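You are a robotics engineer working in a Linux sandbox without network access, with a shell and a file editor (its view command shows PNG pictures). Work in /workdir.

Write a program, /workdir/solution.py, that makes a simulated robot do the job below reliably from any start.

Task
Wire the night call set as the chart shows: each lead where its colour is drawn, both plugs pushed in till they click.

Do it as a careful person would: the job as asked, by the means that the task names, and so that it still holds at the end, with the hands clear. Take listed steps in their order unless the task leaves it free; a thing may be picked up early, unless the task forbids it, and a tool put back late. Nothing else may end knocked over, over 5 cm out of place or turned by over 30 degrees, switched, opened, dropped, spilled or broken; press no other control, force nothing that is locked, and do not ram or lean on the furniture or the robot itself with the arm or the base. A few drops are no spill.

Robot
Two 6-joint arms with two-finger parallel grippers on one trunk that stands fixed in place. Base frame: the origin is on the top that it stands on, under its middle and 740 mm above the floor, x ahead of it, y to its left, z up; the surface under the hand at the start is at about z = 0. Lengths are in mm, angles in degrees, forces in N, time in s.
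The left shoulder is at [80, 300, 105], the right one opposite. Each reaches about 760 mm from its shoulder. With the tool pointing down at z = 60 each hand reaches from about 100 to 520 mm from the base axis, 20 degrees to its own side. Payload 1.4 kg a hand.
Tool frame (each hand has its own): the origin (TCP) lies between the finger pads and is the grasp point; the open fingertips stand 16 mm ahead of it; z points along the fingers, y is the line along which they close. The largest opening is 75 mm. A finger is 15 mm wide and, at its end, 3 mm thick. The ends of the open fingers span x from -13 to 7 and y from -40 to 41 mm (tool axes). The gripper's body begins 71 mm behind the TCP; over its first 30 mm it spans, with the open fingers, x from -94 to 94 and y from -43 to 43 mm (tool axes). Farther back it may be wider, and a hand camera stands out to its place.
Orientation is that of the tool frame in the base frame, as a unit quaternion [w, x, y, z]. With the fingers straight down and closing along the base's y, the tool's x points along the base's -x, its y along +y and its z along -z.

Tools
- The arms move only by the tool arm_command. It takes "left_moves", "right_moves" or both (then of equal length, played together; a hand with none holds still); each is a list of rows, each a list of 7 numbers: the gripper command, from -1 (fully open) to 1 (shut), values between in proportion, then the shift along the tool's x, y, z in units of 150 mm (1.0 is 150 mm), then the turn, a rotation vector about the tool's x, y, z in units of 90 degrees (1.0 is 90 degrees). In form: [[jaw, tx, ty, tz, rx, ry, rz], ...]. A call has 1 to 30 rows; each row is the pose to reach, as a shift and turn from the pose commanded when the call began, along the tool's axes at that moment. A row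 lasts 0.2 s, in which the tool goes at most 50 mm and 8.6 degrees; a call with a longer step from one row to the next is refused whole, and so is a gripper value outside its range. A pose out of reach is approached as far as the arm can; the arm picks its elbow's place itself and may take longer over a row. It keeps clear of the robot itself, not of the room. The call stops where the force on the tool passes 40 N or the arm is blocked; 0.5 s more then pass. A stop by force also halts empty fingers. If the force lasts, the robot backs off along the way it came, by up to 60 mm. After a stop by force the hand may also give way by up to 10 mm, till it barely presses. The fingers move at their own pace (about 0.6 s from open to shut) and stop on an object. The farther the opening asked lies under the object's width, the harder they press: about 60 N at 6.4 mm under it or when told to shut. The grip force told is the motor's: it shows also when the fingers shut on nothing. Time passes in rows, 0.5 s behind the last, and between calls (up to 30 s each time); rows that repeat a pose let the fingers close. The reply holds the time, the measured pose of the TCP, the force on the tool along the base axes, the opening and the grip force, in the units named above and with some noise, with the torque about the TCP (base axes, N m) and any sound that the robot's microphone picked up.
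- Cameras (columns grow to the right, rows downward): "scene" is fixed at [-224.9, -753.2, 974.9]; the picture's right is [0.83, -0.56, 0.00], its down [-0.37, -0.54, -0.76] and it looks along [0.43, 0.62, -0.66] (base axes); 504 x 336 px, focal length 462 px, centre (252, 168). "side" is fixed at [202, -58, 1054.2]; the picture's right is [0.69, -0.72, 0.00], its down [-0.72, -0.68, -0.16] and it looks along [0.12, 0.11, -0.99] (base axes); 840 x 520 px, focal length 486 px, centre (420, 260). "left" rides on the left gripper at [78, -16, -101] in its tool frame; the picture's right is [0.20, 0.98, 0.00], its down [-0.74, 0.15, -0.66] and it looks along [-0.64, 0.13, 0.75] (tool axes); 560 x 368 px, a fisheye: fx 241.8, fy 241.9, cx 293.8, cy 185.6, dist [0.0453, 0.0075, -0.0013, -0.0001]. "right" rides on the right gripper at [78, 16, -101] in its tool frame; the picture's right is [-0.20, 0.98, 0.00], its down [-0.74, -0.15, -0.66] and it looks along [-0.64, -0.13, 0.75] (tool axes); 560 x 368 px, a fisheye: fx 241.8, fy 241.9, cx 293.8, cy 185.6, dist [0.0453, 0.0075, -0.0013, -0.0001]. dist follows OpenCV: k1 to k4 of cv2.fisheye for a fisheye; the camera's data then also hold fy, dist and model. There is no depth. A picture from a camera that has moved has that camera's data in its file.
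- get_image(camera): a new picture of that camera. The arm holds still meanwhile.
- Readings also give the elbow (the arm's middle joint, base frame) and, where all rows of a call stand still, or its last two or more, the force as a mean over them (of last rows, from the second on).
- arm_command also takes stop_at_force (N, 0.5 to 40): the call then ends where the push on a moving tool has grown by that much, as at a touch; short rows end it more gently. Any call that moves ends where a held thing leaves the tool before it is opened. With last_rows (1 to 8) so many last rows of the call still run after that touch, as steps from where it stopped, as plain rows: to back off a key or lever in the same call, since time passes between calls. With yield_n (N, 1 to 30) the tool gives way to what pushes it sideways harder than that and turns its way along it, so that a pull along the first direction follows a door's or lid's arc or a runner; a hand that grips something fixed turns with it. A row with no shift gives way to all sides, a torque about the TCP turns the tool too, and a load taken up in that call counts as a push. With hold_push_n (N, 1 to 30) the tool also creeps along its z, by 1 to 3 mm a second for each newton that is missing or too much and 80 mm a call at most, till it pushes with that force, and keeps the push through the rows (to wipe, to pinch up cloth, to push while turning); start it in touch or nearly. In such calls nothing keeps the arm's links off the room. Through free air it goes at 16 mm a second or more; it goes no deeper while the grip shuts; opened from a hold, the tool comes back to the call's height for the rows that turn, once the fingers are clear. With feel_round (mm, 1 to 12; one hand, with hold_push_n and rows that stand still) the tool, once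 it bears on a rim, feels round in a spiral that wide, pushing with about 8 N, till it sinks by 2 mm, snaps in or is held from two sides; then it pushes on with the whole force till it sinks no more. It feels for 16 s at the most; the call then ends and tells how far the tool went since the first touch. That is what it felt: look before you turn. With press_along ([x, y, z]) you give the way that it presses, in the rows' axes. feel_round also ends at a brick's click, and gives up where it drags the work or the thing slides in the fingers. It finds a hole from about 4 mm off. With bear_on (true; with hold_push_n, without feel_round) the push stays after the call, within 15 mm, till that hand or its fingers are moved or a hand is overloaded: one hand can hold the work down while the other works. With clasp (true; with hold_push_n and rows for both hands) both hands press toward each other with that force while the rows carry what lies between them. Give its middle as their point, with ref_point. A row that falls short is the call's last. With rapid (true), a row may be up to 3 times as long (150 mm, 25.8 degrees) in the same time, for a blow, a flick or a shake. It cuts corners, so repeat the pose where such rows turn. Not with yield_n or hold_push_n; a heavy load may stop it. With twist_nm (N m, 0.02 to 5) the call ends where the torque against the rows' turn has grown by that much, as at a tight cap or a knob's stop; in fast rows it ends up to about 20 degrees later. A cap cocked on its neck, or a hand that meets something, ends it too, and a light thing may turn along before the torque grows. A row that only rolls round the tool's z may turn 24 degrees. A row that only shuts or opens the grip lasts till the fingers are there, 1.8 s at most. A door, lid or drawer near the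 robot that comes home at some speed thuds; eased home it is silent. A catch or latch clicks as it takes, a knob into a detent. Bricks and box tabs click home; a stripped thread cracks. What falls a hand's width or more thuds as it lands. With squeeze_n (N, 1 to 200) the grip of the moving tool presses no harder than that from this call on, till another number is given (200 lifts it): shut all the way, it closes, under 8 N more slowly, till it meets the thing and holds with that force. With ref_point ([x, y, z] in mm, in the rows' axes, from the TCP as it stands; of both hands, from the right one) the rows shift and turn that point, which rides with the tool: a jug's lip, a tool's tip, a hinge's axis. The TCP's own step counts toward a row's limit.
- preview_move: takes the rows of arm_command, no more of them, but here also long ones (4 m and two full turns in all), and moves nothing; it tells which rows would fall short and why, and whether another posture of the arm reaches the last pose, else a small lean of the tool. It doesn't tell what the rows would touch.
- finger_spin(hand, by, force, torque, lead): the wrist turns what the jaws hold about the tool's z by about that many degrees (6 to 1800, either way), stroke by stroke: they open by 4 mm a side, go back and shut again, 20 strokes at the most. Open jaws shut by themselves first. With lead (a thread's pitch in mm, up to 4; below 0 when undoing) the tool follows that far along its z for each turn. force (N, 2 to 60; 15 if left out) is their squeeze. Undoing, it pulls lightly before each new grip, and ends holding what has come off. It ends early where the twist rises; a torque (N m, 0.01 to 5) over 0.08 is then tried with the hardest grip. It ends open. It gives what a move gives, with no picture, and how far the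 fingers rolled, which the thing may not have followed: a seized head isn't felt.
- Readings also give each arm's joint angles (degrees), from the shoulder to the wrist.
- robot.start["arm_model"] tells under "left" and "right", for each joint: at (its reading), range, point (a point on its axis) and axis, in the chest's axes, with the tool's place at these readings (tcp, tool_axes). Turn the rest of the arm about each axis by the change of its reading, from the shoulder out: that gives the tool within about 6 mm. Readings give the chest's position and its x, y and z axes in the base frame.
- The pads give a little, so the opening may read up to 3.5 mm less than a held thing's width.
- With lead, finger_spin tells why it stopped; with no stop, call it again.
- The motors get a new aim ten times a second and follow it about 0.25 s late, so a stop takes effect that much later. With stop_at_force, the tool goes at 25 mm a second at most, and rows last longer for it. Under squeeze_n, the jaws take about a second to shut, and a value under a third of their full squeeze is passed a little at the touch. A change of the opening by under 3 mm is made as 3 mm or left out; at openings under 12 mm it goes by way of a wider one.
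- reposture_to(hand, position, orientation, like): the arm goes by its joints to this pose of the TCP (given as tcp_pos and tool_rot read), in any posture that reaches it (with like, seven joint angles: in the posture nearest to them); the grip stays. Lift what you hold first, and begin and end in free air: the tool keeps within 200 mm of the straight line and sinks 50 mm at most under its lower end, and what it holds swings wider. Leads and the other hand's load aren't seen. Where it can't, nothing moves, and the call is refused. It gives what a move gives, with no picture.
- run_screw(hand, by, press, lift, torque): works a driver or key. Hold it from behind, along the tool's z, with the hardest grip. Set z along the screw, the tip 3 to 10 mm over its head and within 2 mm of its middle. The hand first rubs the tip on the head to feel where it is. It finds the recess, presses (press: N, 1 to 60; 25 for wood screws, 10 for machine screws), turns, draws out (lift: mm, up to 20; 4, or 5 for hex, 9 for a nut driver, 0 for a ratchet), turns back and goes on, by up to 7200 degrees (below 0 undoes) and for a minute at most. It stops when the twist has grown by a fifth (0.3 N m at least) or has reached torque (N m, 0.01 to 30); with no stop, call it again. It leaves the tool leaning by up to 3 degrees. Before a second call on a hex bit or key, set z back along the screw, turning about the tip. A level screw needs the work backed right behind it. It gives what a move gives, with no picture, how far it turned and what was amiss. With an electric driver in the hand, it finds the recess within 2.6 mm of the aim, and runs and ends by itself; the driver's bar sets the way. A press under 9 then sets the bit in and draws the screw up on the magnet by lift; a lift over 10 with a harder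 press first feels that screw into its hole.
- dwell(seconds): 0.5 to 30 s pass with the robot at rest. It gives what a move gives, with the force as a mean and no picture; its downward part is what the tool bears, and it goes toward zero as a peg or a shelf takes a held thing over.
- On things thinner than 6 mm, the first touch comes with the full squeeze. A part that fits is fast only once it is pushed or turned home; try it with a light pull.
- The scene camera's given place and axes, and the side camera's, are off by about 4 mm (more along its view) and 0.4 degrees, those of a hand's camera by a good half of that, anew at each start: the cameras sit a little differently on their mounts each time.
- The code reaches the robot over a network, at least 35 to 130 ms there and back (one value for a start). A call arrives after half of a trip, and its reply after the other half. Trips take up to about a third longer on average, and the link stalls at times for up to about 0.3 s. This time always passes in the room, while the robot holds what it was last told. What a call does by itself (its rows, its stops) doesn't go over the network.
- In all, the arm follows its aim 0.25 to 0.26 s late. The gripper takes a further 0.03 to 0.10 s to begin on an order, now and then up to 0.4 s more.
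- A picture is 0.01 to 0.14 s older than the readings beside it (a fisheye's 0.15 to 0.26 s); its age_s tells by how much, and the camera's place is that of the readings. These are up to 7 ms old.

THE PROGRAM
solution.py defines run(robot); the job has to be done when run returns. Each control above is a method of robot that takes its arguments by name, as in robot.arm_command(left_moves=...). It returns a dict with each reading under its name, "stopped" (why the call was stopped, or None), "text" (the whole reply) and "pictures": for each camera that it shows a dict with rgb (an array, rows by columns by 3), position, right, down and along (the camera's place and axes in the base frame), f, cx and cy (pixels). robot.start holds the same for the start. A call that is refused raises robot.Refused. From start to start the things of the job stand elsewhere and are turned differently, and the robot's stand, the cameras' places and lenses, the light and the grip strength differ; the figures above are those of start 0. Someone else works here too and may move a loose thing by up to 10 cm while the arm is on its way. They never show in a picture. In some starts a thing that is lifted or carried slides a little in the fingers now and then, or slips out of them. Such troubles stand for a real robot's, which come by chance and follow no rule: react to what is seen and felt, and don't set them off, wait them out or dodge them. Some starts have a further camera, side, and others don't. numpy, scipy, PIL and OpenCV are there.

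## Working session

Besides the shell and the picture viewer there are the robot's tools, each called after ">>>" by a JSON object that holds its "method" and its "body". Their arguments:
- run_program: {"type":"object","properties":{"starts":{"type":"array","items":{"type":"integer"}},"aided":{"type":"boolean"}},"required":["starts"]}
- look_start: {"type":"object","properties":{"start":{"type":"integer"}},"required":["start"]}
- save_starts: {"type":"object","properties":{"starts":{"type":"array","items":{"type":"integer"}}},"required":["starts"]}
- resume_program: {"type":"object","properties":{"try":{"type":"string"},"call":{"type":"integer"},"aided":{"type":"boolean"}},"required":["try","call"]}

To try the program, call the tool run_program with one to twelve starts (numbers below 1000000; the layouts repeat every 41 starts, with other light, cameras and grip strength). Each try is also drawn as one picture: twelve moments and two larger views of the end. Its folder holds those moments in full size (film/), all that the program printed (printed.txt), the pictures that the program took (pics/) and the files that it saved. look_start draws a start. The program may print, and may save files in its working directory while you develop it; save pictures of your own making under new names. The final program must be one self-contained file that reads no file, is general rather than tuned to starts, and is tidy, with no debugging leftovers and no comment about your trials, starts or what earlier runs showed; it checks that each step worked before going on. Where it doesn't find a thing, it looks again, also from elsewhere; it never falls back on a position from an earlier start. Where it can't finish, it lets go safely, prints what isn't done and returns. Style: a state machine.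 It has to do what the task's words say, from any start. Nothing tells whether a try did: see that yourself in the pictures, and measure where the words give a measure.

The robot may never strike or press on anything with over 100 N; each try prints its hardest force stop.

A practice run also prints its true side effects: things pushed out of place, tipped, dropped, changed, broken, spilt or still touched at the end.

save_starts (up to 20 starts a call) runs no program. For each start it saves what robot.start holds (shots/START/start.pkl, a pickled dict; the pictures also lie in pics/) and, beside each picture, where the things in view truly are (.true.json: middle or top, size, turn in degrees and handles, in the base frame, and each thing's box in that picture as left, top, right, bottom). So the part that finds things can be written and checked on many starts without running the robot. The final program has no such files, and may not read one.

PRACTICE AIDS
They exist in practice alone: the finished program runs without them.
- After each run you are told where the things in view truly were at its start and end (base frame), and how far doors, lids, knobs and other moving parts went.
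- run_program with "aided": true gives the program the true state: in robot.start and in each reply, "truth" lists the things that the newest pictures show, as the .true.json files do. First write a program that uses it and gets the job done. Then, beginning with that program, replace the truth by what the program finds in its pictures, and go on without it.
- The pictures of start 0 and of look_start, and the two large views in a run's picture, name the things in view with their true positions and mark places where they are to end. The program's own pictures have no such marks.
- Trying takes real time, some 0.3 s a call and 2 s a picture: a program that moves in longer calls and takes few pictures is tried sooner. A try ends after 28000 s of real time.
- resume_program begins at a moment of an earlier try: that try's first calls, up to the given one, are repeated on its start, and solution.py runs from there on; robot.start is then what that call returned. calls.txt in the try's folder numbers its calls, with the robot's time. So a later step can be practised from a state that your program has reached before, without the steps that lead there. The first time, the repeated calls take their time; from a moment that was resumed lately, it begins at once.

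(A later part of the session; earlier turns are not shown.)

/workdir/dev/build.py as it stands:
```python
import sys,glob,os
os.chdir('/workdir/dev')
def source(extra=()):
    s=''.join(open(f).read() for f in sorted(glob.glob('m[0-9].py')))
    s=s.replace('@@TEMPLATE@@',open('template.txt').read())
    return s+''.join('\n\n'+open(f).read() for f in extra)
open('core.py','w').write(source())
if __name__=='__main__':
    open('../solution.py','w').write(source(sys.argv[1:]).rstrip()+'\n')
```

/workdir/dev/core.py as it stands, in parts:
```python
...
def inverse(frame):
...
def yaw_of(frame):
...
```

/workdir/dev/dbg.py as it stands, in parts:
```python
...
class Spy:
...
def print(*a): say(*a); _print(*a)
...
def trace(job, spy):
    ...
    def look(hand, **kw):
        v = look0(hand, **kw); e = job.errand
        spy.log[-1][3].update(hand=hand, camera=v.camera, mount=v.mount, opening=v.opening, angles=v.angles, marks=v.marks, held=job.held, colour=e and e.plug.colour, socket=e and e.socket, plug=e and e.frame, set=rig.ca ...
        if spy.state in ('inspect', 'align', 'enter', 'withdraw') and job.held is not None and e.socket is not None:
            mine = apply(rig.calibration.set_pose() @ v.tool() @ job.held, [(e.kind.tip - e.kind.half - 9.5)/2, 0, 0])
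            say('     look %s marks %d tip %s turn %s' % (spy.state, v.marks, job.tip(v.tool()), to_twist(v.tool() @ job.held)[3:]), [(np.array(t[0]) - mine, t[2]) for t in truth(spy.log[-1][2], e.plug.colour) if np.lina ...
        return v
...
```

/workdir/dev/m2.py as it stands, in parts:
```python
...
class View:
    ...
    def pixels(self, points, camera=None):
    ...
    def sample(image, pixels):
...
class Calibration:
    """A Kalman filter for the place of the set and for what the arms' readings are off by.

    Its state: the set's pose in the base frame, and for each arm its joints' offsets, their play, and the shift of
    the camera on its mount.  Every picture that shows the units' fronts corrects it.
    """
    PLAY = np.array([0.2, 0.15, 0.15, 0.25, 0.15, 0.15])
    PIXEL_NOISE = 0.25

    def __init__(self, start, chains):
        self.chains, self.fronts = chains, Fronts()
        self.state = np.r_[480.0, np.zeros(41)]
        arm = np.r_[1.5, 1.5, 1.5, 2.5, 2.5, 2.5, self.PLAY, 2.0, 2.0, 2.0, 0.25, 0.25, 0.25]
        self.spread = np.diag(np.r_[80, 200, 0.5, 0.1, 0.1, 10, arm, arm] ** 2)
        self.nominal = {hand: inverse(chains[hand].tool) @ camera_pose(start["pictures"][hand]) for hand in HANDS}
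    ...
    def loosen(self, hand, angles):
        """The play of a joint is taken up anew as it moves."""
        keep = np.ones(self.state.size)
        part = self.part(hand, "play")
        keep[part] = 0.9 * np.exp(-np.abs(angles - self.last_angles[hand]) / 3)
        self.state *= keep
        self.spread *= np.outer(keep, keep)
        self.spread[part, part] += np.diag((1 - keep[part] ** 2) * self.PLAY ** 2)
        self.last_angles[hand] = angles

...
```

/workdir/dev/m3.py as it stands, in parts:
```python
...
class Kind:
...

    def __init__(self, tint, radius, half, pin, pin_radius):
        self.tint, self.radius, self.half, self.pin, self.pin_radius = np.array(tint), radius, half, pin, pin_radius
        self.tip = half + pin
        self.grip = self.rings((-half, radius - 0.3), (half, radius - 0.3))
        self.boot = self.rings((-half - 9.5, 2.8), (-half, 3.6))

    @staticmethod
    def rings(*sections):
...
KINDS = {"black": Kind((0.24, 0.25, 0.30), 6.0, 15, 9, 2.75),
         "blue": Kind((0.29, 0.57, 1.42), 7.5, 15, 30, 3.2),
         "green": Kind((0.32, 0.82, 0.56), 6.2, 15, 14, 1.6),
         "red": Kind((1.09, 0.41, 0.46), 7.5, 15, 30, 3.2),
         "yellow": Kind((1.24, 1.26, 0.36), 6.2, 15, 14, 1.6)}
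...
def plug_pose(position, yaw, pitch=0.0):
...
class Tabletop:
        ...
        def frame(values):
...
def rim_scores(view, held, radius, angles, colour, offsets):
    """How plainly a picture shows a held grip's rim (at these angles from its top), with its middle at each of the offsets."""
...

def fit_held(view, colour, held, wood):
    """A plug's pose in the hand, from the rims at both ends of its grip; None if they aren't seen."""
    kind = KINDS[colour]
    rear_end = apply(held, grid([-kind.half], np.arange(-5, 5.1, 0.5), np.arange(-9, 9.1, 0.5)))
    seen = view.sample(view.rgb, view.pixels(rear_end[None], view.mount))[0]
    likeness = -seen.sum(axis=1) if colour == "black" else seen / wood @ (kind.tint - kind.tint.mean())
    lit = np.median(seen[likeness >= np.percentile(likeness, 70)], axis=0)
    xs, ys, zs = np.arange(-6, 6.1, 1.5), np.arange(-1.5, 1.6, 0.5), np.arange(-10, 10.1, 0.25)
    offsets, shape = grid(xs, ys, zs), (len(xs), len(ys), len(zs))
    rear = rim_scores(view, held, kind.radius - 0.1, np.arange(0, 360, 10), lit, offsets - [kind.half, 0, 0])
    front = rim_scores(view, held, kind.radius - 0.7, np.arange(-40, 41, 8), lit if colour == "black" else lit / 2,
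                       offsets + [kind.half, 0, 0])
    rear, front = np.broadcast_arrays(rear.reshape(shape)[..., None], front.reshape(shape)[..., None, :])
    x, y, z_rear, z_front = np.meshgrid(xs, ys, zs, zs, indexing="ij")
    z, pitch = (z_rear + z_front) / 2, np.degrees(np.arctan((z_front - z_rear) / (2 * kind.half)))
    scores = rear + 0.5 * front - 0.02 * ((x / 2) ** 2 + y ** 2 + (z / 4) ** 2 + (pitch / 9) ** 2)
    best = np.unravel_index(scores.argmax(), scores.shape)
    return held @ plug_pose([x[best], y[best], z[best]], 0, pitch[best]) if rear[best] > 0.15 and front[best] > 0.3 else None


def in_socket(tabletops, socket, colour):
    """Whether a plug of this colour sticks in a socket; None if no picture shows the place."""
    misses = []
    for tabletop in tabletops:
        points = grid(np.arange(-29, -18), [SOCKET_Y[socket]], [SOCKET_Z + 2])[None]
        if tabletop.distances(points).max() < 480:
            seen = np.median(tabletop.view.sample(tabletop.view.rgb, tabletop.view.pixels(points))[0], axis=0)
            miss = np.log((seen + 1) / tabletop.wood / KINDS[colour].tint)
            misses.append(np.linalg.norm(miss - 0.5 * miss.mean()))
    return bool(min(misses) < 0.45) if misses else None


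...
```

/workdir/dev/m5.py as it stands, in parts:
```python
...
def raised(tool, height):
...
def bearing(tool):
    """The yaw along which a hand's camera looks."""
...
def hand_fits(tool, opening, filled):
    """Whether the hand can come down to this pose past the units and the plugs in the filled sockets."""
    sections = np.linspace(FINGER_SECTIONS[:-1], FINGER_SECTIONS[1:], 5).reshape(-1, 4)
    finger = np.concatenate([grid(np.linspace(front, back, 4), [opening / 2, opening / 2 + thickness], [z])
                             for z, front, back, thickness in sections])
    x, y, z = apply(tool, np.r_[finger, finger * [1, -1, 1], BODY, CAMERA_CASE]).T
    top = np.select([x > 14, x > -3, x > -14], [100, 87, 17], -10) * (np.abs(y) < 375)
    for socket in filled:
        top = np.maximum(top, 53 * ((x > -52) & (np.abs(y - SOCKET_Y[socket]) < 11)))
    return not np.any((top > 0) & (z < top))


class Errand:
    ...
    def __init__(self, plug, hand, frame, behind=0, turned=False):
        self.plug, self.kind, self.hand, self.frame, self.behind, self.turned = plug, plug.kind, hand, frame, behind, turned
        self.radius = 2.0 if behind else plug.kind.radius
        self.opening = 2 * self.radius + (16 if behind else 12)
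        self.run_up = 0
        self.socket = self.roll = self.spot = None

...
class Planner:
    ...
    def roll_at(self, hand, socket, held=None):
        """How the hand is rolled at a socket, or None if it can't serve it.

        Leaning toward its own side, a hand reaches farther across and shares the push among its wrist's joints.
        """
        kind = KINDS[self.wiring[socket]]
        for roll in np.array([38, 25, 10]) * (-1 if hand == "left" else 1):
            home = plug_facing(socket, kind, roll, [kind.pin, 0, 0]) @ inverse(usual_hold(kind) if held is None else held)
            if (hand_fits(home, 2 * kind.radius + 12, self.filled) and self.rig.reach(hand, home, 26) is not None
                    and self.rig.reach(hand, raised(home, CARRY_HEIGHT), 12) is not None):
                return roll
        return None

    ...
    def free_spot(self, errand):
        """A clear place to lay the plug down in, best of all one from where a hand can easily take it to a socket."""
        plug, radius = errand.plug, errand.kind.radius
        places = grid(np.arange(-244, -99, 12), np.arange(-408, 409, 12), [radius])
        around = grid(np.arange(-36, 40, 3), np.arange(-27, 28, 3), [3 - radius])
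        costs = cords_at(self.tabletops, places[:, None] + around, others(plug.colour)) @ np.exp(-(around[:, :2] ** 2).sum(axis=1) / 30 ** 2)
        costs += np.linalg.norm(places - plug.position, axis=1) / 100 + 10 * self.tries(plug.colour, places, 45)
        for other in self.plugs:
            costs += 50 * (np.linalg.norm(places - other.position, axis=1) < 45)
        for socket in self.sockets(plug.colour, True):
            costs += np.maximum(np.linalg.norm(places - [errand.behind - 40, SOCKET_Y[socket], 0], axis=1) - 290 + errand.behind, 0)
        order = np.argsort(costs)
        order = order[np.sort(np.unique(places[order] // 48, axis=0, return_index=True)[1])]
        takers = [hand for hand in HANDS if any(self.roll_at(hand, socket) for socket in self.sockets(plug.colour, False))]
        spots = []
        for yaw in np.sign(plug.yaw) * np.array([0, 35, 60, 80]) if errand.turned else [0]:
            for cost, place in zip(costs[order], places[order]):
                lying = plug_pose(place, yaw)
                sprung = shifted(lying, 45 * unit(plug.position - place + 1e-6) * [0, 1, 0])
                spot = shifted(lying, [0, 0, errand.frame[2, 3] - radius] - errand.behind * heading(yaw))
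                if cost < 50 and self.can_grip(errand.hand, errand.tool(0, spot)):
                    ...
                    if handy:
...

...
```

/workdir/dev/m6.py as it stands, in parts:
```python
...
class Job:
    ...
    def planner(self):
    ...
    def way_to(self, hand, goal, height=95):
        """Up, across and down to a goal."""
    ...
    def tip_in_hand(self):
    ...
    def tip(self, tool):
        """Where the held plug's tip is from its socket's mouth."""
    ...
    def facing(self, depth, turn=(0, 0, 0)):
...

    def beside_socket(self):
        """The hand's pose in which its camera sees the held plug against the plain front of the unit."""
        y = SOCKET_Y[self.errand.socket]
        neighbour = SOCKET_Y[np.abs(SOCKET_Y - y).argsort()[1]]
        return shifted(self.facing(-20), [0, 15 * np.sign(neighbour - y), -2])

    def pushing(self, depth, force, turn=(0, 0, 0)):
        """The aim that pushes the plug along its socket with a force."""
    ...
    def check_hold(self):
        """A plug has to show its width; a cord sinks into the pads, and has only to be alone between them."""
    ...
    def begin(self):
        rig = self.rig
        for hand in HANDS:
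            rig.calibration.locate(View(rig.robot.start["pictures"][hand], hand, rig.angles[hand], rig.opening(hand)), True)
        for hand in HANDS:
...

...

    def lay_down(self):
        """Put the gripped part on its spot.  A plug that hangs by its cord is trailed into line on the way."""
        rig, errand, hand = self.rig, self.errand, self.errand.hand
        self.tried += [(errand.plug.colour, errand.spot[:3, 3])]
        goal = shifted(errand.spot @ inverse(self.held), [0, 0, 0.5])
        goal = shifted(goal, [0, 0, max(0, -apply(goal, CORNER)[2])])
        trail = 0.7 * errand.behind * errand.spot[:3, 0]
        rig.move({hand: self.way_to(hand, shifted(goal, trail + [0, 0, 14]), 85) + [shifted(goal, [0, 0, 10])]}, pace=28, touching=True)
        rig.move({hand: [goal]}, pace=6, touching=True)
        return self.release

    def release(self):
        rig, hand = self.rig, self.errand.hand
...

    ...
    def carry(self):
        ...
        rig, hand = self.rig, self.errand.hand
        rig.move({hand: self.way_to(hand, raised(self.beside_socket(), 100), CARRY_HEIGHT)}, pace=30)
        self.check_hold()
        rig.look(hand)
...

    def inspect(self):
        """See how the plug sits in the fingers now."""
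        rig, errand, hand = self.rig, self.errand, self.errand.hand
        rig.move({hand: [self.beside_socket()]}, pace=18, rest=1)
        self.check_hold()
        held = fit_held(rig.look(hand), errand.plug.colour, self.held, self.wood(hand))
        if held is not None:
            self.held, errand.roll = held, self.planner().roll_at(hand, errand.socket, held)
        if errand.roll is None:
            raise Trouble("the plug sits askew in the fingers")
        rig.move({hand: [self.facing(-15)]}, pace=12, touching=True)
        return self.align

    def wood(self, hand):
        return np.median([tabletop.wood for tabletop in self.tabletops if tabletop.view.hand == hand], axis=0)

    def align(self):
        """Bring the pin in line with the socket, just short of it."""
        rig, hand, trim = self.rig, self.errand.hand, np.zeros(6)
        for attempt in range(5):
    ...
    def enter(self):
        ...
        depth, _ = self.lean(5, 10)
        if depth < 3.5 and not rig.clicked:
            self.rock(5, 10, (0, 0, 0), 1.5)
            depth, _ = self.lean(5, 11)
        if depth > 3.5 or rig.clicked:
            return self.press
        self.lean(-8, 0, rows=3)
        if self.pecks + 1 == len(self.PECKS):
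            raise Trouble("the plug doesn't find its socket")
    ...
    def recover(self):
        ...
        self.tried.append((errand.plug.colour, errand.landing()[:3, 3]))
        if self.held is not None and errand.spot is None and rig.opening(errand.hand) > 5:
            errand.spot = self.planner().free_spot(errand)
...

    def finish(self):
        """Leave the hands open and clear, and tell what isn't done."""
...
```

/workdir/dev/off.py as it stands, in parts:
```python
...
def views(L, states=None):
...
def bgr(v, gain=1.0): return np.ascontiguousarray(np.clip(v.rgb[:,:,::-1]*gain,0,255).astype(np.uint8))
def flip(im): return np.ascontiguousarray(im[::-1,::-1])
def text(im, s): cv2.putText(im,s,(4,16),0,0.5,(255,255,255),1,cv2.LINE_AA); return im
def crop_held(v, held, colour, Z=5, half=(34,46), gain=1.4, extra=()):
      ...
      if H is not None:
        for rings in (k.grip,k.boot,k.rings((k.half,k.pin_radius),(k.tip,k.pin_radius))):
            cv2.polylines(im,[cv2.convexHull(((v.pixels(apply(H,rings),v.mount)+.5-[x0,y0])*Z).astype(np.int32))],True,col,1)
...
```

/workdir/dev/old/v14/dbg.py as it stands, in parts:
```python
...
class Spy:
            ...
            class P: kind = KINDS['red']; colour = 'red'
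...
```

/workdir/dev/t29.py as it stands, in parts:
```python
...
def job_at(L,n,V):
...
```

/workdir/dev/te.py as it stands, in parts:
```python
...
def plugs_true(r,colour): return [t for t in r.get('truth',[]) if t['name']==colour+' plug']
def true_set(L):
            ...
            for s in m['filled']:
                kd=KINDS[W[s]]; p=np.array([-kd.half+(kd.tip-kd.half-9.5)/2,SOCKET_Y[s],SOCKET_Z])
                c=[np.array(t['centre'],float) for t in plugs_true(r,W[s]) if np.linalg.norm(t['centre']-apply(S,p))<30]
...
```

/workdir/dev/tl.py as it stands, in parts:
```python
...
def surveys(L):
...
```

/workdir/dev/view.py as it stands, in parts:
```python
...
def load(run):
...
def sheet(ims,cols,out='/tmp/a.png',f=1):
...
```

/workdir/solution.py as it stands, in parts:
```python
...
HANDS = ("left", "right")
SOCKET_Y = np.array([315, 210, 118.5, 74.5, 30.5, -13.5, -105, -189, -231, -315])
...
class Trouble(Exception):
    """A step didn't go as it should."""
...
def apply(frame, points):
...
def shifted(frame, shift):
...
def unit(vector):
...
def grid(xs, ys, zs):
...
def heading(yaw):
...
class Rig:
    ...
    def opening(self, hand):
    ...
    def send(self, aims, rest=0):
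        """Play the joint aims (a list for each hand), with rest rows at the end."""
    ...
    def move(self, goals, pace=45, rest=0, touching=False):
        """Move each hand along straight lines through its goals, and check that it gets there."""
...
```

```bash
cd /workdir/dev; python3 - <<'EOF'
import re
def sub(f,a,b,n=1):
    s=open(f).read(); assert s.count(a)>=1,(f,a); assert n==0 or s.count(a)==n,(f,a,s.count(a)); open(f,'w').write(s.replace(a,b))
sub('m2.py','PLAY = np.array([0.2, 0.15, 0.15, 0.25, 0.15, 0.15])','PLAY = np.array([0.5, 0.4, 0.4, 0.6, 0.4, 0.4])')
sub('m2.py','''        """The play of a joint is taken up anew as it moves."""''','''        """The joints' play and give change as the arm moves."""''')
sub('m2.py','keep[part] = 0.9 * np.exp(-np.abs(angles - self.last_angles[hand]) / 3)','keep[part] = 0.93 * np.exp(-np.abs(angles - self.last_angles[hand]).mean() / 25)')
# all grips are equally long
sub('m3.py','''    def __init__(self, tint, radius, half, pin, pin_radius):
        self.tint, self.radius, self.half, self.pin, self.pin_radius = np.array(tint), radius, half, pin, pin_radius
        self.tip = half + pin
        self.grip = self.rings((-half, radius - 0.3), (half, radius - 0.3))
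        self.boot = self.rings((-half - 9.5, 2.8), (-half, 3.6))
''','''    half = 15

    def __init__(self, tint, radius, pin):
        self.tint, self.radius, self.pin, self.tip = np.array(tint), radius, pin, self.half + pin
        self.grip = self.rings((-self.half, radius - 0.3), (self.half, radius - 0.3))
        self.boot = self.rings((-self.half - 9, 2.8), (-self.half, 3.6))
''')
sub('m3.py','''    """

    half = 15''','''    """
    half = 15''')
s=open('m3.py').read()
s=re.sub(r'(Kind\(\([0-9., ]+\), [0-9.]+), 15, (\d+), [0-9.]+\)',r'\1, \2)',s); open('m3.py','w').write(s)
a=s.index('def fit_held'); b=s.index('def in_socket')
s=s[:a]+'''def fit_held(view, colour, held, wood):
    """A held plug's pose from the rims at both ends of its grip, given how far forward its tip is; None if they aren't seen."""
    kind = KINDS[colour]
    rear_end = apply(held, grid([-kind.half], np.arange(-5, 5.1, 0.5), np.arange(-9, 9.1, 0.5)))
    seen = view.sample(view.rgb, view.pixels(rear_end[None], view.mount))[0]
    likeness = -seen.sum(axis=1) if colour == "black" else seen / wood @ (kind.tint - kind.tint.mean())
    lit = np.median(seen[likeness >= np.percentile(likeness, 70)], axis=0)
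    ys, zs = np.arange(-1.5, 1.6, 0.25), np.arange(-12, 12.1, 0.25)
    offsets, shape = grid([0], ys, zs), (len(ys), len(zs))
    rear = rim_scores(view, held, kind.radius - 0.1, np.arange(0, 360, 10), lit, offsets - [kind.half, 0, 0])
    front = rim_scores(view, held, kind.radius - 0.7, np.arange(-40, 41, 8), lit if colour == "black" else lit / 2,
                       offsets + [kind.half, 0, 0])
    rear, front = np.broadcast_arrays(rear.reshape(shape)[:, :, None], front.reshape(shape)[:, None, :])
    y, z_rear, z_front = np.meshgrid(ys, zs, zs, indexing="ij")
    z, pitch = (z_rear + z_front) / 2, np.degrees(np.arctan((z_front - z_rear) / (2 * kind.half)))
    scores = rear + 0.5 * front - 0.02 * (y ** 2 + (z / 4) ** 2 + (pitch / 9) ** 2)
    best = np.unravel_index(scores.argmax(), scores.shape)
    return held @ plug_pose([0, y[best], z[best]], 0, pitch[best]) if rear[best] > 0.15 and front[best] > 0.3 else None


'''+s[b:]
open('m3.py','w').write(s)

sub('m5.py','''    top = np.select([x > 14, x > -3, x > -14], [100, 87, 17], -10) * (np.abs(y) < 375)
    for socket in filled:
        top = np.maximum(top, 53 * ((x > -52) & (np.abs(y - SOCKET_Y[socket]) < 11)))
''','''    top = np.select([x > 14, x > -1.5, x > -14], [100, 86, 17], -10) * (np.abs(y) < 375)
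    for socket in filled:
        top = np.maximum(top, np.select([x > -33, x > -50], [52, 45]) * (np.abs(y - SOCKET_Y[socket]) < 10))
''')
sub('m5.py','np.array([38, 25, 10])','np.array([38, 30, 20, 10])')
sub('m5.py','''spot = shifted(lying, [0, 0, errand.frame[2, 3] - radius] - errand.behind * heading(yaw))''','''spot = shifted(lying, -errand.behind * heading(yaw))''')
sub('m5.py','''        self.run_up = 0
''','''        self.run_up = self.setbacks = 0
''')

sub('m6.py','''    def beside_socket(self):
        """The hand's pose in which its camera sees the held plug against the plain front of the unit."""
        y = SOCKET_Y[self.errand.socket]
        neighbour = SOCKET_Y[np.abs(SOCKET_Y - y).argsort()[1]]
        return shifted(self.facing(-20), [0, 15 * np.sign(neighbour - y), -2])
''','''    def beside_socket(self, depth):
        """The hand's pose that has the held plug before the plain front of the unit."""
        y = SOCKET_Y[self.errand.socket]
        neighbour = SOCKET_Y[np.abs(SOCKET_Y - y).argsort()[1]]
        return shifted(self.facing(depth), [0, 14 * np.sign(neighbour - y), 0])
''')
sub('m6.py','raised(self.beside_socket(), 100)','raised(self.beside_socket(-22), 100)')
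s=open('m6.py').read()
a=s.index('    def inspect(self):'); b=s.index('    def wood(self, hand):')
s=s[:a]+'''    def inspect(self):
        """Find how the plug sits in the fingers now: a light touch on the unit tells how far forward, a picture the rest."""
        rig, errand, hand = self.rig, self.errand, self.errand.hand
        rig.move({hand: [self.beside_socket(-14)]}, pace=18, touching=True)
        rig.send({hand: np.linspace(rig.aim[hand], rig.pushing(hand, self.beside_socket(3), self.tip_in_hand(), 4), 7)[1:]}, rest=1)
        self.check_hold()
        view = rig.look(hand, learn=False)
        for _ in range(2):
            self.held = self.held @ plug_pose([-np.clip(self.tip(view.tool())[0], -9, 9), 0, 0], 0)
            held = fit_held(view, errand.plug.colour, self.held, self.wood(hand))
            self.held = self.held if held is None else held
        away = shifted(rig.tool(hand), [-11, 0, 0])
        errand.roll = self.planner().roll_at(hand, errand.socket, self.held)
        if errand.roll is None:
            raise Trouble("the plug sits askew in the fingers")
        rig.move({hand: [away, self.facing(-13)]}, pace=9, touching=True)
        return self.align

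'''+s[b:]
a=s.index('    def lay_down(self):'); b=s.index('    def release(self):')
s=s[:a]+'''    def lay_down(self):
        """Put the gripped part on its spot.  A plug that hangs by its cord is trailed into line on the way."""
        rig, errand, hand = self.rig, self.errand, self.errand.hand
        self.tried += [(errand.plug.colour, errand.spot[:3, 3])]
        goal, trail = errand.tool(1, errand.spot), 0.7 * errand.behind * errand.spot[:3, 0]
        rig.move({hand: self.way_to(hand, shifted(goal, trail + [0, 0, 16]), 85) + [shifted(goal, [0, 0, 12])]}, pace=28, touching=True)
        rig.move({hand: [goal]}, pace=6, touching=True)
        return self.release

'''+s[b:]
a=s.index('        if self.held is not None and errand.spot is None'); b=s.index('    def finish(self):')
s=s[:a]+'''        errand.setbacks += 1
        if self.held is None or rig.opening(errand.hand) < 5 or errand.setbacks > 2:
            return self.release
        tool = shifted(rig.tool(errand.hand), [-12, 0, 0])
        errand.spot = self.planner().free_spot(errand) if errand.setbacks == 1 else None
        if errand.spot is None:
            errand.spot = plug_pose([min(tool[0, 3], -90), tool[1, 3], 0], bearing(tool) + 180 * errand.turned)
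        rig.move({errand.hand: [tool]}, pace=10, touching=True)
        return self.lay_down

'''+s[b:]
open('m6.py','w').write(s)
sub('m6.py','''        rig = self.rig
        rig.clicked = False
''','''        rig, entered = self.rig, max(3.2, self.errand.kind.pin / 4)
        rig.clicked = False
''')
sub('m6.py','if depth < 3.5 and not rig.clicked','if depth < entered and not rig.clicked')
sub('m6.py','if depth > 3.5 or rig.clicked','if depth > entered or rig.clicked')
sub('m6.py','''        if self.pecks + 1 == len(self.PECKS):''','''        if self.pecks + 1 == len(self.PECKS):''')
EOF
sed -i 's/(e.kind.tip - e.kind.half - 9.5)\/2/(e.kind.pin - 9)\/2/' dbg.py; sed -i 's/(kd.tip-kd.half-9.5)\/2/(kd.pin-9)\/2/g' te.py t30.py; sed -i 's/k.rings((k.half,k.pin_radius),(k.tip,k.pin_radius))/k.rings((k.half,2.5),(k.tip,2.5))/' off.py; grep -n "KINDS = " -A5 m3.py; python3 build.py dbg.py; python3 -c "import ast;ast.parse(open('../solution.py').read())"; python3 - <<'EOF'
import sys; sys.path.insert(0,'/workdir/dev')
from t29 import *
L=load('015_start0'); S=surveys(L); n=sorted(S)[0]; job=job_at(L,n,S[n]); P=job.planner()
print([[P.roll_at(h,s) for s in range(10)] for h in HANDS]); P.filled=set(range(10))
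print([[(P.filled.discard(s),P.roll_at(h,s),P.filled.add(s))[1] for s in range(10)] for h in HANDS])
EOF
```

```text
21:KINDS = {"black": Kind((0.24, 0.25, 0.30), 6.0, 9),
22-         "blue": Kind((0.29, 0.57, 1.42), 7.5, 30),
23-         "green": Kind((0.32, 0.82, 0.56), 6.2, 14),
24-         "red": Kind((1.09, 0.41, 0.46), 7.5, 30),
25-         "yellow": Kind((1.24, 1.26, 0.36), 6.2, 14)}
26-DIRECTIONS = np.stack([np.cos(np.arange(64) * np.pi / 32), np.sin(np.arange(64) * np.pi / 32)])
[[np.int64(-38), np.int64(-38), np.int64(-38), np.int64(-38), np.int64(-38), np.int64(-38), np.int64(-38), np.int64(-38), np.int64(-38), None], [None, np.int64(38), np.int64(38), np.int64(38), np.int64(38), np.int64(38), np.int64(38), np.int64(38), np.int64(38), np.int64(38)]]
[[np.int64(-38), np.int64(-38), np.int64(-38), np.int64(-30), np.int64(-30), np.int64(-20), np.int64(-38), np.int64(-38), None, None], [None, np.int64(38), np.int64(20), np.int64(30), np.int64(30), np.int64(38), np.int64(38), np.int64(30), np.int64(38), np.int64(38)]]
```

>>> {"method": "run_program", "body": {"starts": [1], "aided": true}}

```text
start 1: the program ran to its end; ended at 583 s after 453 calls; force stops 0; side effects: none; picture: runs/016_start1/film.png
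truly, at the start (base frame, mm): black lead middle [304.0, -88.0, 2.0]; black plug middle [412.0, -41.0, 6.0], turned -83.0 degrees; black plug middle [420.0, -109.0, 6.0], turned -83.0 degrees; blue lead middle [210.0, -52.0, 4.0]; blue plug middle [337.0, -36.0, 8.0], turned -98.0 degrees; blue plug middle [326.0, -104.0, 8.0], turned -98.0 degrees; red lead middle [240.0, 150.0, 3.0]; red plug middle [351.0, 212.0, 8.0], turned -77.0 degrees; red plug middle [367.0, 145.0, 8.0], turned -77.0 degrees; green lead middle [254.0, 367.0, 2.0]; green plug middle [371.0, 395.0, 6.0], turned -93.0 degrees; green plug middle [367.0, 327.0, 6.0], turned -93.0 degrees; yellow lead middle [303.0, -230.0, 2.0]; yellow plug middle [417.0, -192.0, 6.0], turned -88.0 degrees; yellow plug middle [420.0, -260.0, 6.0], turned -88.0 degrees
truly, at the end (base frame, mm): black lead middle [365.0, 244.0, 25.0]; black plug middle [460.0, 365.0, 42.0], turned -90.0 degrees; black plug middle [459.0, 125.0, 42.0], turned -92.0 degrees; blue lead middle [350.0, 205.0, 22.0]; blue plug middle [470.0, 260.0, 42.0], turned -90.0 degrees; blue plug middle [470.0, 168.0, 42.0], turned -90.0 degrees; red lead middle [349.0, -12.0, 21.0]; red plug middle [470.0, 36.0, 42.0], turned -90.0 degrees; red plug middle [469.0, -55.0, 42.0], turned -90.0 degrees; green lead middle [361.0, -30.0, 26.0]; green plug middle [462.0, 80.0, 42.0], turned -90.0 degrees; green plug middle [462.0, -139.0, 42.0], turned -91.0 degrees; yellow lead middle [349.0, -222.0, 24.0]; yellow plug middle [462.0, -181.0, 42.0], turned -90.0 degrees; yellow plug middle [462.0, -265.0, 42.0], turned -90.0 degrees
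trouble in reach_down: the fingers are held off the green lead
trouble in inspect: the plug sits askew in the fingers
All five leads are wired as the chart shows.
FILLED [0, 1, 2, 3, 4, 5, 6, 7, 8, 9] troubles 2 rounds 13
```

```bash
cd /workdir/dev; cat > pr.py <<'EOF'
import sys,re
for run in sys.argv[1:]:
    cur='';looks=0;out=[]
    print(run)
    for l in open('/workdir/runs/%s/trace.txt'%run):
        m=re.search(r'choose: (\w+) (\w+)\(.*-> (\d)$',l.strip())
        if m: cur='%s %s %s'%(m[1][0],m[2][:3],m[3]); out=[]; looks=0
        if 'look align' in l: looks+=1
        m=re.search(r'inspect: held \[\s*(\S+)\s+(\S+)\s+(\S+)\s+\S+\s+(\S+).* roll (\S+)',l)
        if m: out.append('{%s,%s,p%s r%s}'%(m[1],m[3],m[4],m[5]))
        m=re.search(r'lean (\S+) (\S+) -> (\S+) askew \[\s*(\S+)\s+(\S+)\s+(\S+?)\s*\] e (\S+) Fx (\S+) ?(\w*)',l)
        if m and float(m[2])>6: out.append('%s:%s'%(m[2],m[3]))
        if m and m[9] and not out[-1].endswith('*'): out[-1]+='*'
        if m and float(m[2])<0: out.append('pull%s:%s'%(m[2],m[3]))
        if '!!' in l and out: out.append('STOP')
        if re.search(' (release|recover):',l) and out: print('  ',cur,'looks',looks,' '.join(out)); out=[]; looks=0
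EOF
cat > tr.sh <<'EOF'
#!/bin/bash
grep -v "^     l" /workdir/runs/$1/trace.txt | grep -v -E "(carry|align|enter|release|press|lay_down|recover|withdraw|reach_down|begin): $" | grep -v -E "(inspect: |read_chart: \('black', 'blue', 'blue', 'black', 'green', 'red', 'red', 'green', 'yellow', 'yellow'\))" | sed -E 's/ cpu[0-9.]+//; s/ marks \[.*//; s/ roll \S+ sag .*//; s/ f0\.9[0-9]//g; s/behind 0 turned 0 //; s/ +/ /g' | cut -c1-200
EOF
./tr.sh 016_start1; python3 pr.py 016_start1; python3 te.py 016_start1 | cut -c1-150; python3 tl.py 016_start1
```

```text
#2 t10 survey: bla(-64,-91,7) bla(-56,-158,6) blu(-148,-84,-9) blu(-158,-152,-8) gre(-109,277,-3) gre(-106,344,-2) red(-133,159,13) red(-117,93,13) yel(-58,-309,2) yel(-61,-241,2)
#10 t15 choose: right yellow(-58,-309,2) runup 0 way 0 roll 38 -> 9
#10 t19 approach: [ -58.6 -310.1] yaw 2.6 fit 0.97 cord 1.00 runup 0 way 0 pull 0
#16 t24 grip: held [-0.9 0. 0.5 0. 0. 0. ] w 11.4
#41 t59 survey: bla(-64,-91,6) bla(-56,-158,6) blu(-148,-84,-9) blu(-159,-152,-9) gre(-109,276,-3) gre(-106,344,-3) red(-117,93,13) red(-133,159,12) yel(-61,-241,3)
#47 t59 choose: right yellow(-61,-241,3) runup 0 way 0 roll 38 -> 8
#47 t63 approach: [ -60.7 -241.3] yaw 1.2 fit 0.96 cord 1.00 runup 0 way 0 pull 0
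#53 t69 grip: held [ 0.1 0. 0.7 0. -0. 0. ] w 11.2
#74 t99 survey: bla(-64,-91,6) bla(-56,-158,6) blu(-148,-84,-9) blu(-158,-152,-9) gre(-109,276,-3) gre(-106,344,-3) red(-117,93,12) red(-133,159,13)
#80 t99 choose: left blue(-148,-84,-9) runup 16 way 2 roll -38 -> 1
#80 t103 approach: [-148.4 -83.9] yaw -9.4 fit 0.98 cord 1.00 runup 16 way 1 pull 27
#88 t113 grip: held [ 4.4 0. -1.1 0. -0.3 0. ] w 14.0
#111 t145 survey: bla(-63,-90,2) bla(-56,-158,6) blu(-161,-112,-83) gre(-109,276,-3) gre(-106,344,-3) red(-133,159,13) red(-117,93,13)
#117 t145 choose: left blue(-161,-112,-83) runup 32 way 4 roll -38 -> 2
#117 t150 approach: [-161.8 -114.3] yaw -83.7 fit 0.99 cord 1.00 runup 0 way 0 pull 0
#123 t157 grip: held [-1. 0. -1.1 0. 0.1 0. ] w 13.8
#154 t202 survey: bla(-64,-89,0) bla(-56,-158,6) gre(-109,276,-3) gre(-106,344,-2) red(-117,93,12) red(-133,159,13)
#160 t202 choose: left black(-64,-89,0) runup 0 way 0 roll -38 -> 0
#160 t206 approach: [-64.5 -90. ] yaw -0.1 fit 0.96 cord 1.00 runup 0 way 0 pull 0
#166 t212 grip: held [ 1.3 0. -0.7 0. -0.1 0. ] w 11.4
#185 t242 survey: bla(-112,41,-65) gre(-109,276,-2) gre(-106,344,-2) red(-117,93,12) red(-133,159,13)
#191 t242 choose: left black(-112,41,-65) runup 0 way 0 roll -30 -> 3
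#191 t246 approach: [-111.6 40.5] yaw -63.1 fit 0.93 cord 1.00 runup 0 way 0 pull 0
#197 t252 grip: held [ 0.5 0. -0.7 0. 0.1 0. ] w 11.2
#219 t286 survey: gre(-110,276,-3) gre(-106,344,-2) red(-117,94,12) red(-133,159,11)
#225 t286 choose: left red(-117,94,12) runup 0 way 0 roll -38 -> 6
#225 t289 approach: [-117.8 94.6] yaw 13.8 fit 0.98 cord 1.00 runup 0 way 0 pull 32
#231 t297 grip: held [ 0.3 0. -0.5 0. 0.3 0. ] w 14.0
#259 t336 survey: gre(-110,277,-2) gre(-106,344,-3) red(-132,123,67)
#265 t336 choose: right red(-132,123,67) runup 16 way 0 roll 38 -> 5
#265 t340 approach: [-133.2 124. ] yaw 68.9 fit 0.97 cord 1.00 runup 16 way 0 pull 62
#273 t350 grip: held [ 2.4 0. -0.3 0. -0.6 0. ] w 13.5
#300 t389 survey: gre(-110,276,-2) gre(-106,344,-3)
#306 t389 choose: left green(-110,276,-2) runup 16 way 1 roll -38 -> 7
#306 t392 approach: [-109.7 277.3] yaw -2.6 fit 0.99 cord 1.00 runup 8 way 1 pull 38
#314 t402 grip: held [ 0. 0. -2. 0. 0.2 0. ] w 11.4
#336 t434 survey: gre(-160,98,85)
#342 t434 choose: right green(-160,98,85) runup 32 way 7 roll 30 -> 4
#342 t439 approach: [-161.5 98.9] yaw 83.5 fit 0.98 cord 1.00 runup 32 way 7 pull 0
trouble in reach_down: the fingers are held off the green lead
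#352 t456 survey: gre(-164,107,80)
#358 t456 choose: right green(-164,107,80) runup 52 way 6 roll 30 -> 4
#358 t461 approach: [-165.3 108.3] yaw 80.9 fit 0.98 cord 1.00 runup 52 way 6 pull 0
#366 t470 grip: held [ 2.3 0. -0.9 0. -0.3 0. ] w 10.9
 !! stopped in row 2 (right hand): the arm was blocked; the commanded pose is now the measured one
#413 t536 survey: gre(-103,69,45)
#419 t536 choose: right green(-103,69,45) runup 0 way 0 roll 30 -> 4
#419 t540 approach: [-104.1 69.7] yaw 45.9 fit 0.99 cord 1.00 runup 0 way 0 pull 11
#425 t548 grip: held [ 1.2 0. -0.1 0. -0.2 0. ] w 10.9
#443 t574 survey: 
#449 t574 choose: 
All five leads are wired as the chart shows.
#449 t583 finish: 
FILLED [0, 1, 2, 3, 4, 5, 6, 7, 8, 9] troubles 2 rounds 13
016_start1
   r yel 9 looks 5 {-0.,0.5,p0. r38} 7:2.5 10:9.4 13:14.7*
   r yel 8 looks 3 {1.3,0.3,p-0.5 r38} 7:5.6 10:10.4 13:15.1*
   l blu 1 looks 3 {3.3,-0.5,p0.2 r-38} 7:6.6 10:15.3 10:23.7 10:29.6*
   l blu 2 looks 5 {-2.5,-0.4,p0.1 r-30} 7:5.9 10:13.1 10:19.3 10:20.1 13:20.5 16:26.6 16:27.8*
   l bla 0 looks 2 {0.7,-0.5,p-1. r-38} 7:2.5 10:7.3 13:8.9*
   l bla 3 looks 3 {-0.4,0.9,p4.3 r-30} 7:0.5 10:4.4 13:6.0*
   l red 6 looks 3 {0.5,-0.5,p0.3 r-38} 7:5.9 10:13.4 10:19.4 10:20.1 13:20.5 16:23.9 16:24.0*
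   r red 5 looks 3 {4.8,-0.,p-1.5 r38} 7:8.6 10:14.7 10:19.3 10:19.6 13:20.6 16:28.6 16:31.0*
   l gre 7 looks 3 {0.9,-2.,p0.2 r-38} 7:2.2 10:10.3 13:14.8*
   r gre 4 looks 5 {14.2,-3.7,p-13. r30} 7:5.5 10:5.9 13:6.4 16:6.4 19:6.7 22:6.9 24:7.2 STOP pull-3:2.5 pull-3:2.4 pull-6:2.2 pull-9:-66.1 {14.3,-2.2,p-21.1 rNone}
   r gre 4 looks 1 {0.8,-0.1,p0.8 r30} 7:1.7 10:9.2 13:14.7*
016_start1 [474.43  49.94  -0.15   0.     0.    -0.03]
#26 r yel s9 roll  38 marks 17 centre err [ 1.15 -0.34 -0.11] yaw -1.0/-0.2 pitch 0.0/-0.1 true tip [-0.79 -1.4   0.95] mine [-1.93 -0.7   1.03]
#28 r yel s9 roll  38 marks 16 centre err [ 0.32  0.79 -0.2 ] yaw 0.0/0.4 pitch 0.0/-0.1 true tip [-6.79  1.06 -1.05] mine [-7.11  0.42 -0.9 ]
#30 r yel s9 roll  38 marks 16 centre err [ 0.39  0.57 -0.15] yaw 0.0/0.1 pitch 0.0/0.1 true tip [-3.79  2.06  0.95] mine [-4.18  1.54  1.15]
#32 r yel s9 roll  38 marks 17 centre err [ 0.25  0.15 -0.22] yaw 0.0/-0.2 pitch 0.0/0.2 true tip [-4.79 -0.94 -1.05] mine [-5.04 -1.22 -0.75]
#34 r yel s9 roll  38 marks 17 centre err [0.64 0.4  0.39] yaw 0.0/-0.1 pitch 0.0/-0.0 true tip [-3.79  0.06 -1.05] mine [-4.43 -0.42 -1.45]
#63 r yel s8 roll  38 marks 17 centre err [0.31 0.23 0.32] yaw 0.0/-0.3 pitch 0.0/0.3 true tip [-2.83 -0.94  1.95] mine [-3.13 -1.34  1.79]
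#65 r yel s8 roll  38 marks 17 centre err [0.42 0.16 0.62] yaw 0.0/0.2 pitch -1.0/-0.3 true tip [-6.83  0.06 -1.52] mine [-7.24 -0.04 -1.82]
#67 r yel s8 roll  38 marks 17 centre err [ 0.04  0.03 -0.04] yaw 0.0/0.0 pitch 0.0/0.1 true tip [-4.83  0.06  0.95] mine [-4.87  0.03  1.04]
#99 l blu s1 roll -38 marks 16 centre err [ 0.58 -0.11  0.73] yaw 0.0/0.4 pitch 1.0/0.5 true tip [-1.03  2.06  1.55] mine [-1.61  2.41  0.5 ]
#101 l blu s1 roll -38 marks 16 centre err [ 0.65 -0.53  0.3 ] yaw 0.0/-0.1 pitch 0.0/-0.2 true tip [-7.03 -1.94 -0.05] mine [-7.68 -1.51 -0.49]
#103 l blu s1 roll -38 marks 16 centre err [ 0.76 -0.87  0.82] yaw 0.0/0.0 pitch 0.0/-0.4 true tip [-5.03 -0.94 -0.05] mine [-5.8  -0.06 -1.09]
#133 l blu s2 roll -30 marks 20 centre err [ 0.67 -0.38 -0.81] yaw 0.0/-0.0 pitch 0.0/-0.1 true tip [-1.99 -0.44 -2.05] mine [-2.66 -0.1  -1.31]
#135 l blu s2 roll -30 marks 20 centre err [-0.21 -0.48  0.27] yaw 0.0/-0.1 pitch 0.0/-0.2 true tip [-4.99  0.56 -0.05] mine [-4.78  0.99 -0.44]
#137 l blu s2 roll -30 marks 20 centre err [ 0.19 -0.63  0.5 ] yaw 0.0/0.2 pitch 1.0/0.3 true tip [-4.99 -0.44  2.55] mine [-5.18  0.28  1.62]
#139 l blu s2 roll -30 marks 21 centre err [-0.07 -0.65 -0.06] yaw 0.0/-0.1 pitch 0.0/0.1 true tip [-3.99 -1.44  0.95] mine [-3.92 -0.86  1.05]
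#141 l blu s2 roll -30 marks 20 centre err [-0.33 -0.45 -0.11] yaw 0.0/0.2 pitch 0.0/-0.2 true tip [-5.99  0.56 -1.05] mine [-5.66  1.09 -1.07]
#176 l bla s0 roll -38 marks 13 centre err [0.85 0.28 0.58] yaw 0.0/0.1 pitch -1.0/-0.4 true tip [-3.58  1.06 -1.47] mine [-4.43  0.83 -1.78]
#178 l bla s0 roll -38 marks 12 centre err [ 0.64 -0.51  1.33] yaw -1.0/0.0 pitch 0.0/0.3 true tip [-2.58 -1.36  1.95] mine [-3.23 -0.44  0.74]
#207 l bla s3 roll -30 marks 22 centre err [ 1.27 -1.9   2.62] yaw -1.0/-0.0 pitch -3.0/-0.2 true tip [-4.47 -0.86 -0.31] mine [-5.74  1.43 -1.77]
#209 l bla s3 roll -30 marks 23 centre err [ 0.06 -1.69  1.23] yaw -1.0/0.1 pitch -2.0/0.3 true tip [-2.47 -2.86  3.11] mine [-2.53 -0.73  2.84]
#211 l bla s3 roll -30 marks 22 centre err [ 0.89 -1.94  1.54] yaw -1.0/-0.2 pitch -3.0/-0.1 true tip [-5.47 -1.86 -0.31] mine [-6.36  0.4  -0.65]
#242 l red s6 roll -38 marks 14 centre err [ 0.61 -0.57  0.77] yaw -1.0/-0.3 pitch 0.0/-0.1 true tip [-5.88 -4.55  0.95] mine [-6.5  -3.59  0.13]
#244 l red s6 roll -38 marks 14 centre err [ 0.54 -0.06  0.03] yaw 0.0/0.2 pitch 1.0/0.2 true tip [-2.89  3.06  1.55] mine [-3.42  3.22  1.04]
#246 l red s6 roll -38 marks 14 centre err [0.81 0.18 0.54] yaw -1.0/-0.1 pitch 0.0/-0.2 true tip [-3.89 -0.54 -0.05] mine [-4.69 -0.18 -0.69]
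#284 r red s5 roll  38 marks 17 centre err [ 0.57 -0.6   0.45] yaw 0.0/-0.0 pitch 0.0/0.1 true tip [-3.93 -0.44 -1.05] mine [-4.5   0.14 -1.45]
#286 r red s5 roll  38 marks 17 centre err [ 0.29 -0.47  0.35] yaw 0.0/-0.1 pitch 0.0/0.1 true tip [-4.93 -1.44 -0.05] mine [-5.22 -1.06 -0.35]
#288 r red s5 roll  38 marks 17 centre err [ 0.38 -0.39  0.82] yaw 0.0/-0.1 pitch 0.0/0.2 true tip [-4.93 -0.44  0.95] mine [-5.31 -0.16  0.27]
#325 l gre s7 roll -39 marks 10 centre err [ 0.73 -0.52 -0.38] yaw -1.0/-0.1 pitch 1.0/0.2 true tip [-4.85 -2.41  1.41] mine [-5.58 -1.5   1.43]
#327 l gre s7 roll -38 marks 10 centre err [ 0.4  -0.12  0.19] yaw 0.0/0.1 pitch 0.0/-0.1 true tip [-2.85  1.06 -0.05] mine [-3.25  1.24 -0.29]
#329 l gre s7 roll -38 marks 10 centre err [ 1.25 -0.3  -0.54] yaw 0.0/0.2 pitch 0.0/-0.4 true tip [-2.85  0.06 -0.05] mine [-4.1   0.44  0.3 ]
#376 r gre s4 roll  30 marks 15 centre err [ 0.61 -1.13  2.57] yaw -5.0/-0.2 pitch -12.0/0.1 true tip [-4.95 -3.75 -4.56] mine [-5.55 -0.42 -1.58]
#378 r gre s4 roll  30 marks 16 centre err [ 0.98 -1.26  3.29] yaw -5.0/0.0 pitch -12.0/0.4 true tip [-3.95 -2.75 -0.56] mine [-4.93  0.82  1.85]
#380 r gre s4 roll  30 marks 17 centre err [ 0.74 -1.5   2.64] yaw -5.0/-0.0 pitch -12.0/-0.3 true tip [-2.95 -3.75 -1.56] mine [-3.69  0.04  1.16]
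#382 r gre s4 roll  30 marks 15 centre err [ 0.38 -1.31  2.78] yaw -5.0/0.1 pitch -12.0/0.1 true tip [-5.95 -4.75 -3.56] mine [-6.33 -1.1  -0.8 ]
#384 r gre s4 roll  30 marks 17 centre err [ 1.01 -1.3   3.16] yaw -5.0/0.0 pitch -12.0/0.1 true tip [-3.95 -3.75 -1.56] mine [-4.96 -0.15  0.83]
#400 r gre s4 roll  30 marks 17 centre err [ 1.19 -2.37  4.12] yaw -3.0/0.6 pitch -8.0/-1.2 true tip [ 6.05 -3.82 -0.74] mine [ 4.85  0.19 -1.72]
#436 r gre s4 roll  30 marks 22 centre err [ 1.   -0.28 -0.13] yaw -1.0/-0.3 pitch 1.0/0.0 true tip [-3.95 -0.9   0.41] mine [-4.95 -0.33  0.08]
```

View /tmp/a.png

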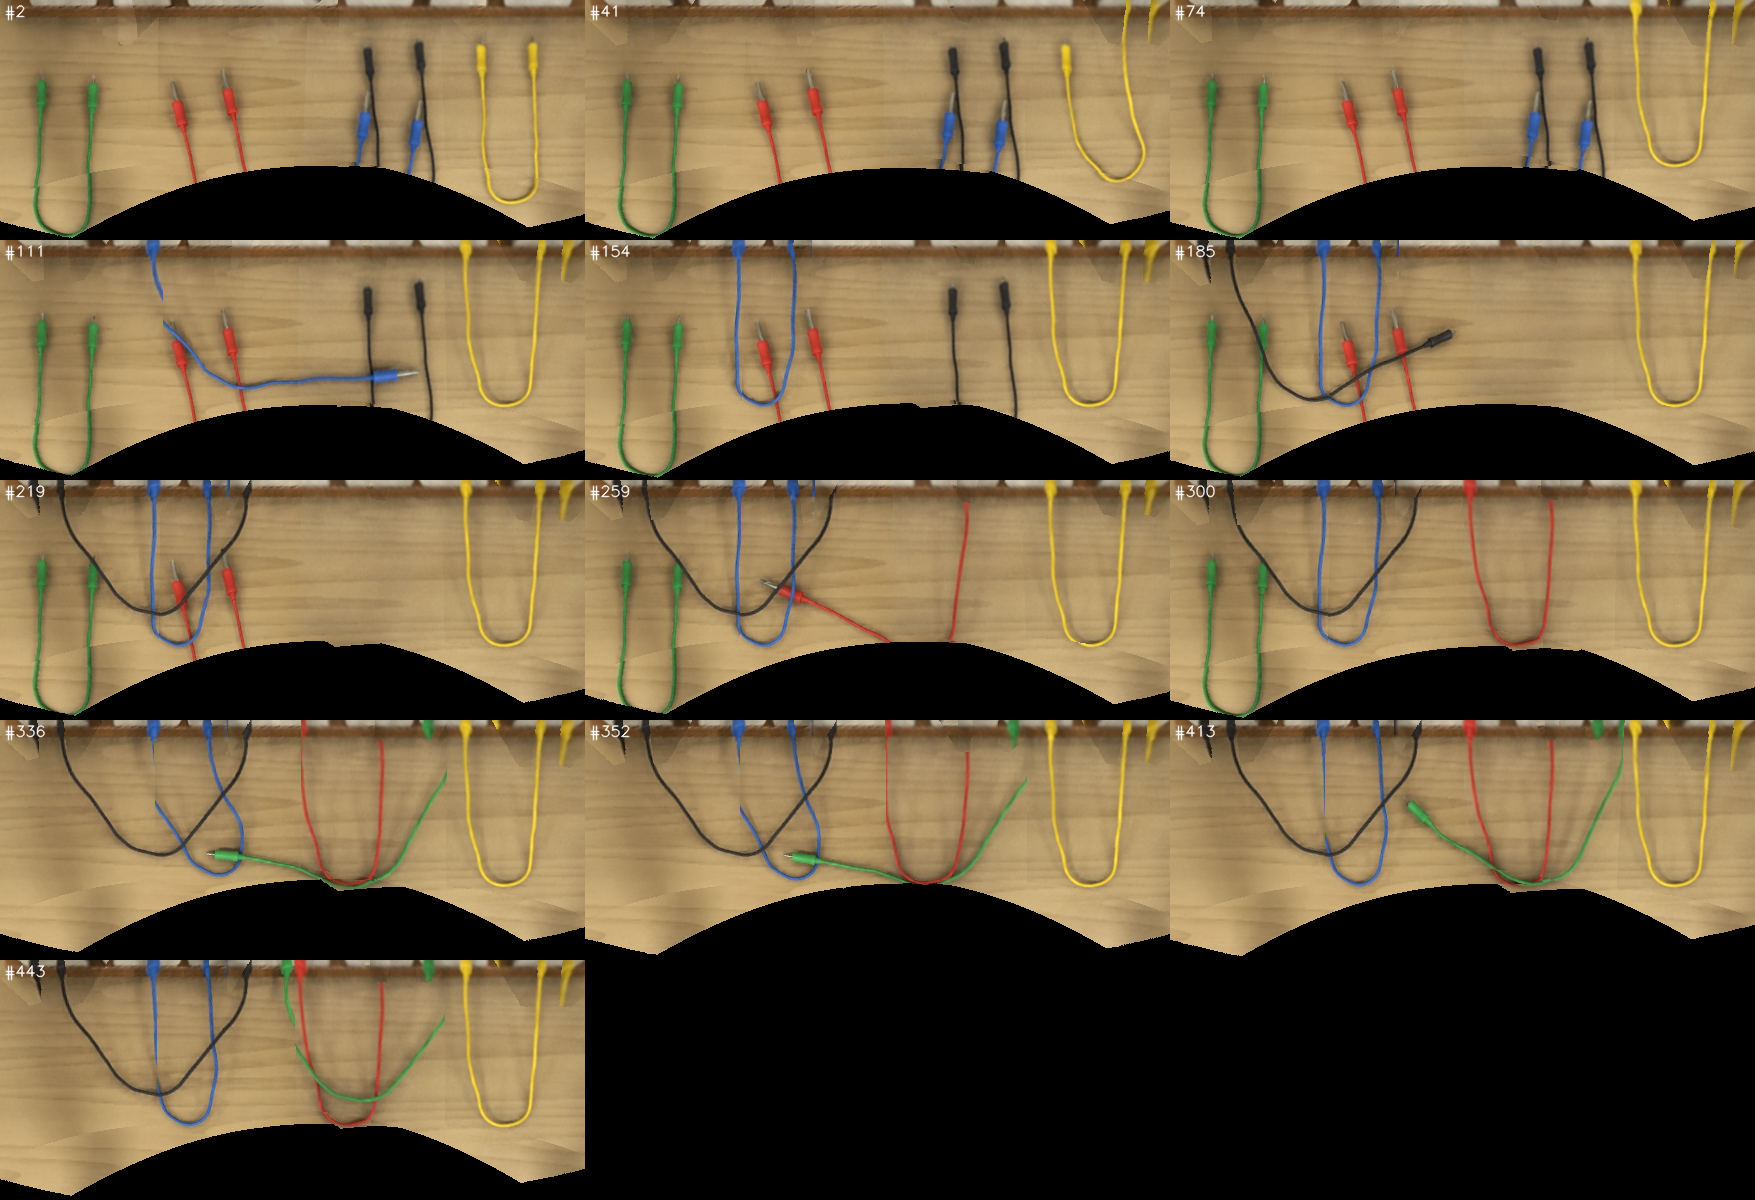

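```bash
cd /workdir/dev; cat > sh.py <<'EOF'
import sys
from off import *
L=load(sys.argv[1]); ns=[int(a) for a in sys.argv[2:]]
sheet([text(flip(bgr(v,1.15)),'#%d %s'%(m['n'],m['state'])) for v,m,r in views(L) if m['n'] in ns],3)
EOF
cat > hc.py <<'EOF'
import sys
from te import *
ims=[]
for run in sys.argv[1:]:
    L=load(run); S=true_set(L); V=list(views(L,['inspect','align']))
    for (v,m,r),(v2,m2,r2) in zip(V,V[1:]):
        if m['state']=='inspect' and m2['state']=='align':
            kd=KINDS[m['colour']]; c=(kd.pin-9)/2; mine=apply(v.tool()@m2['held'],[c,0,0])
            ts=[t for t in plugs_true(r,m['colour']) if np.linalg.norm(apply(inverse(S),t['centre'])-mine)<25]; H=None
            if ts:
                t=ts[0]; yaw=(t['yaw']+90-yaw_of(S)+90)%180-90
                H=inverse(v.tool())@plug_pose(apply(inverse(S),t['centre']),yaw,t['tilt']-90)@plug_pose([-c,0,0],0)
            ims.append(text(crop_held(v,m2['held'],m['colour'],Z=4,half=(30,42),extra=((H,(0,0,255)),)),'%s #%d'%(run[:3],m['n'])))
sheet(ims,7)
EOF
python3 sh.py 016_start1 344 350 360 366 368 373; cp /tmp/a.png /tmp/b.png; python3 hc.py 015_start0 016_start1
```

```text
(no output)
```

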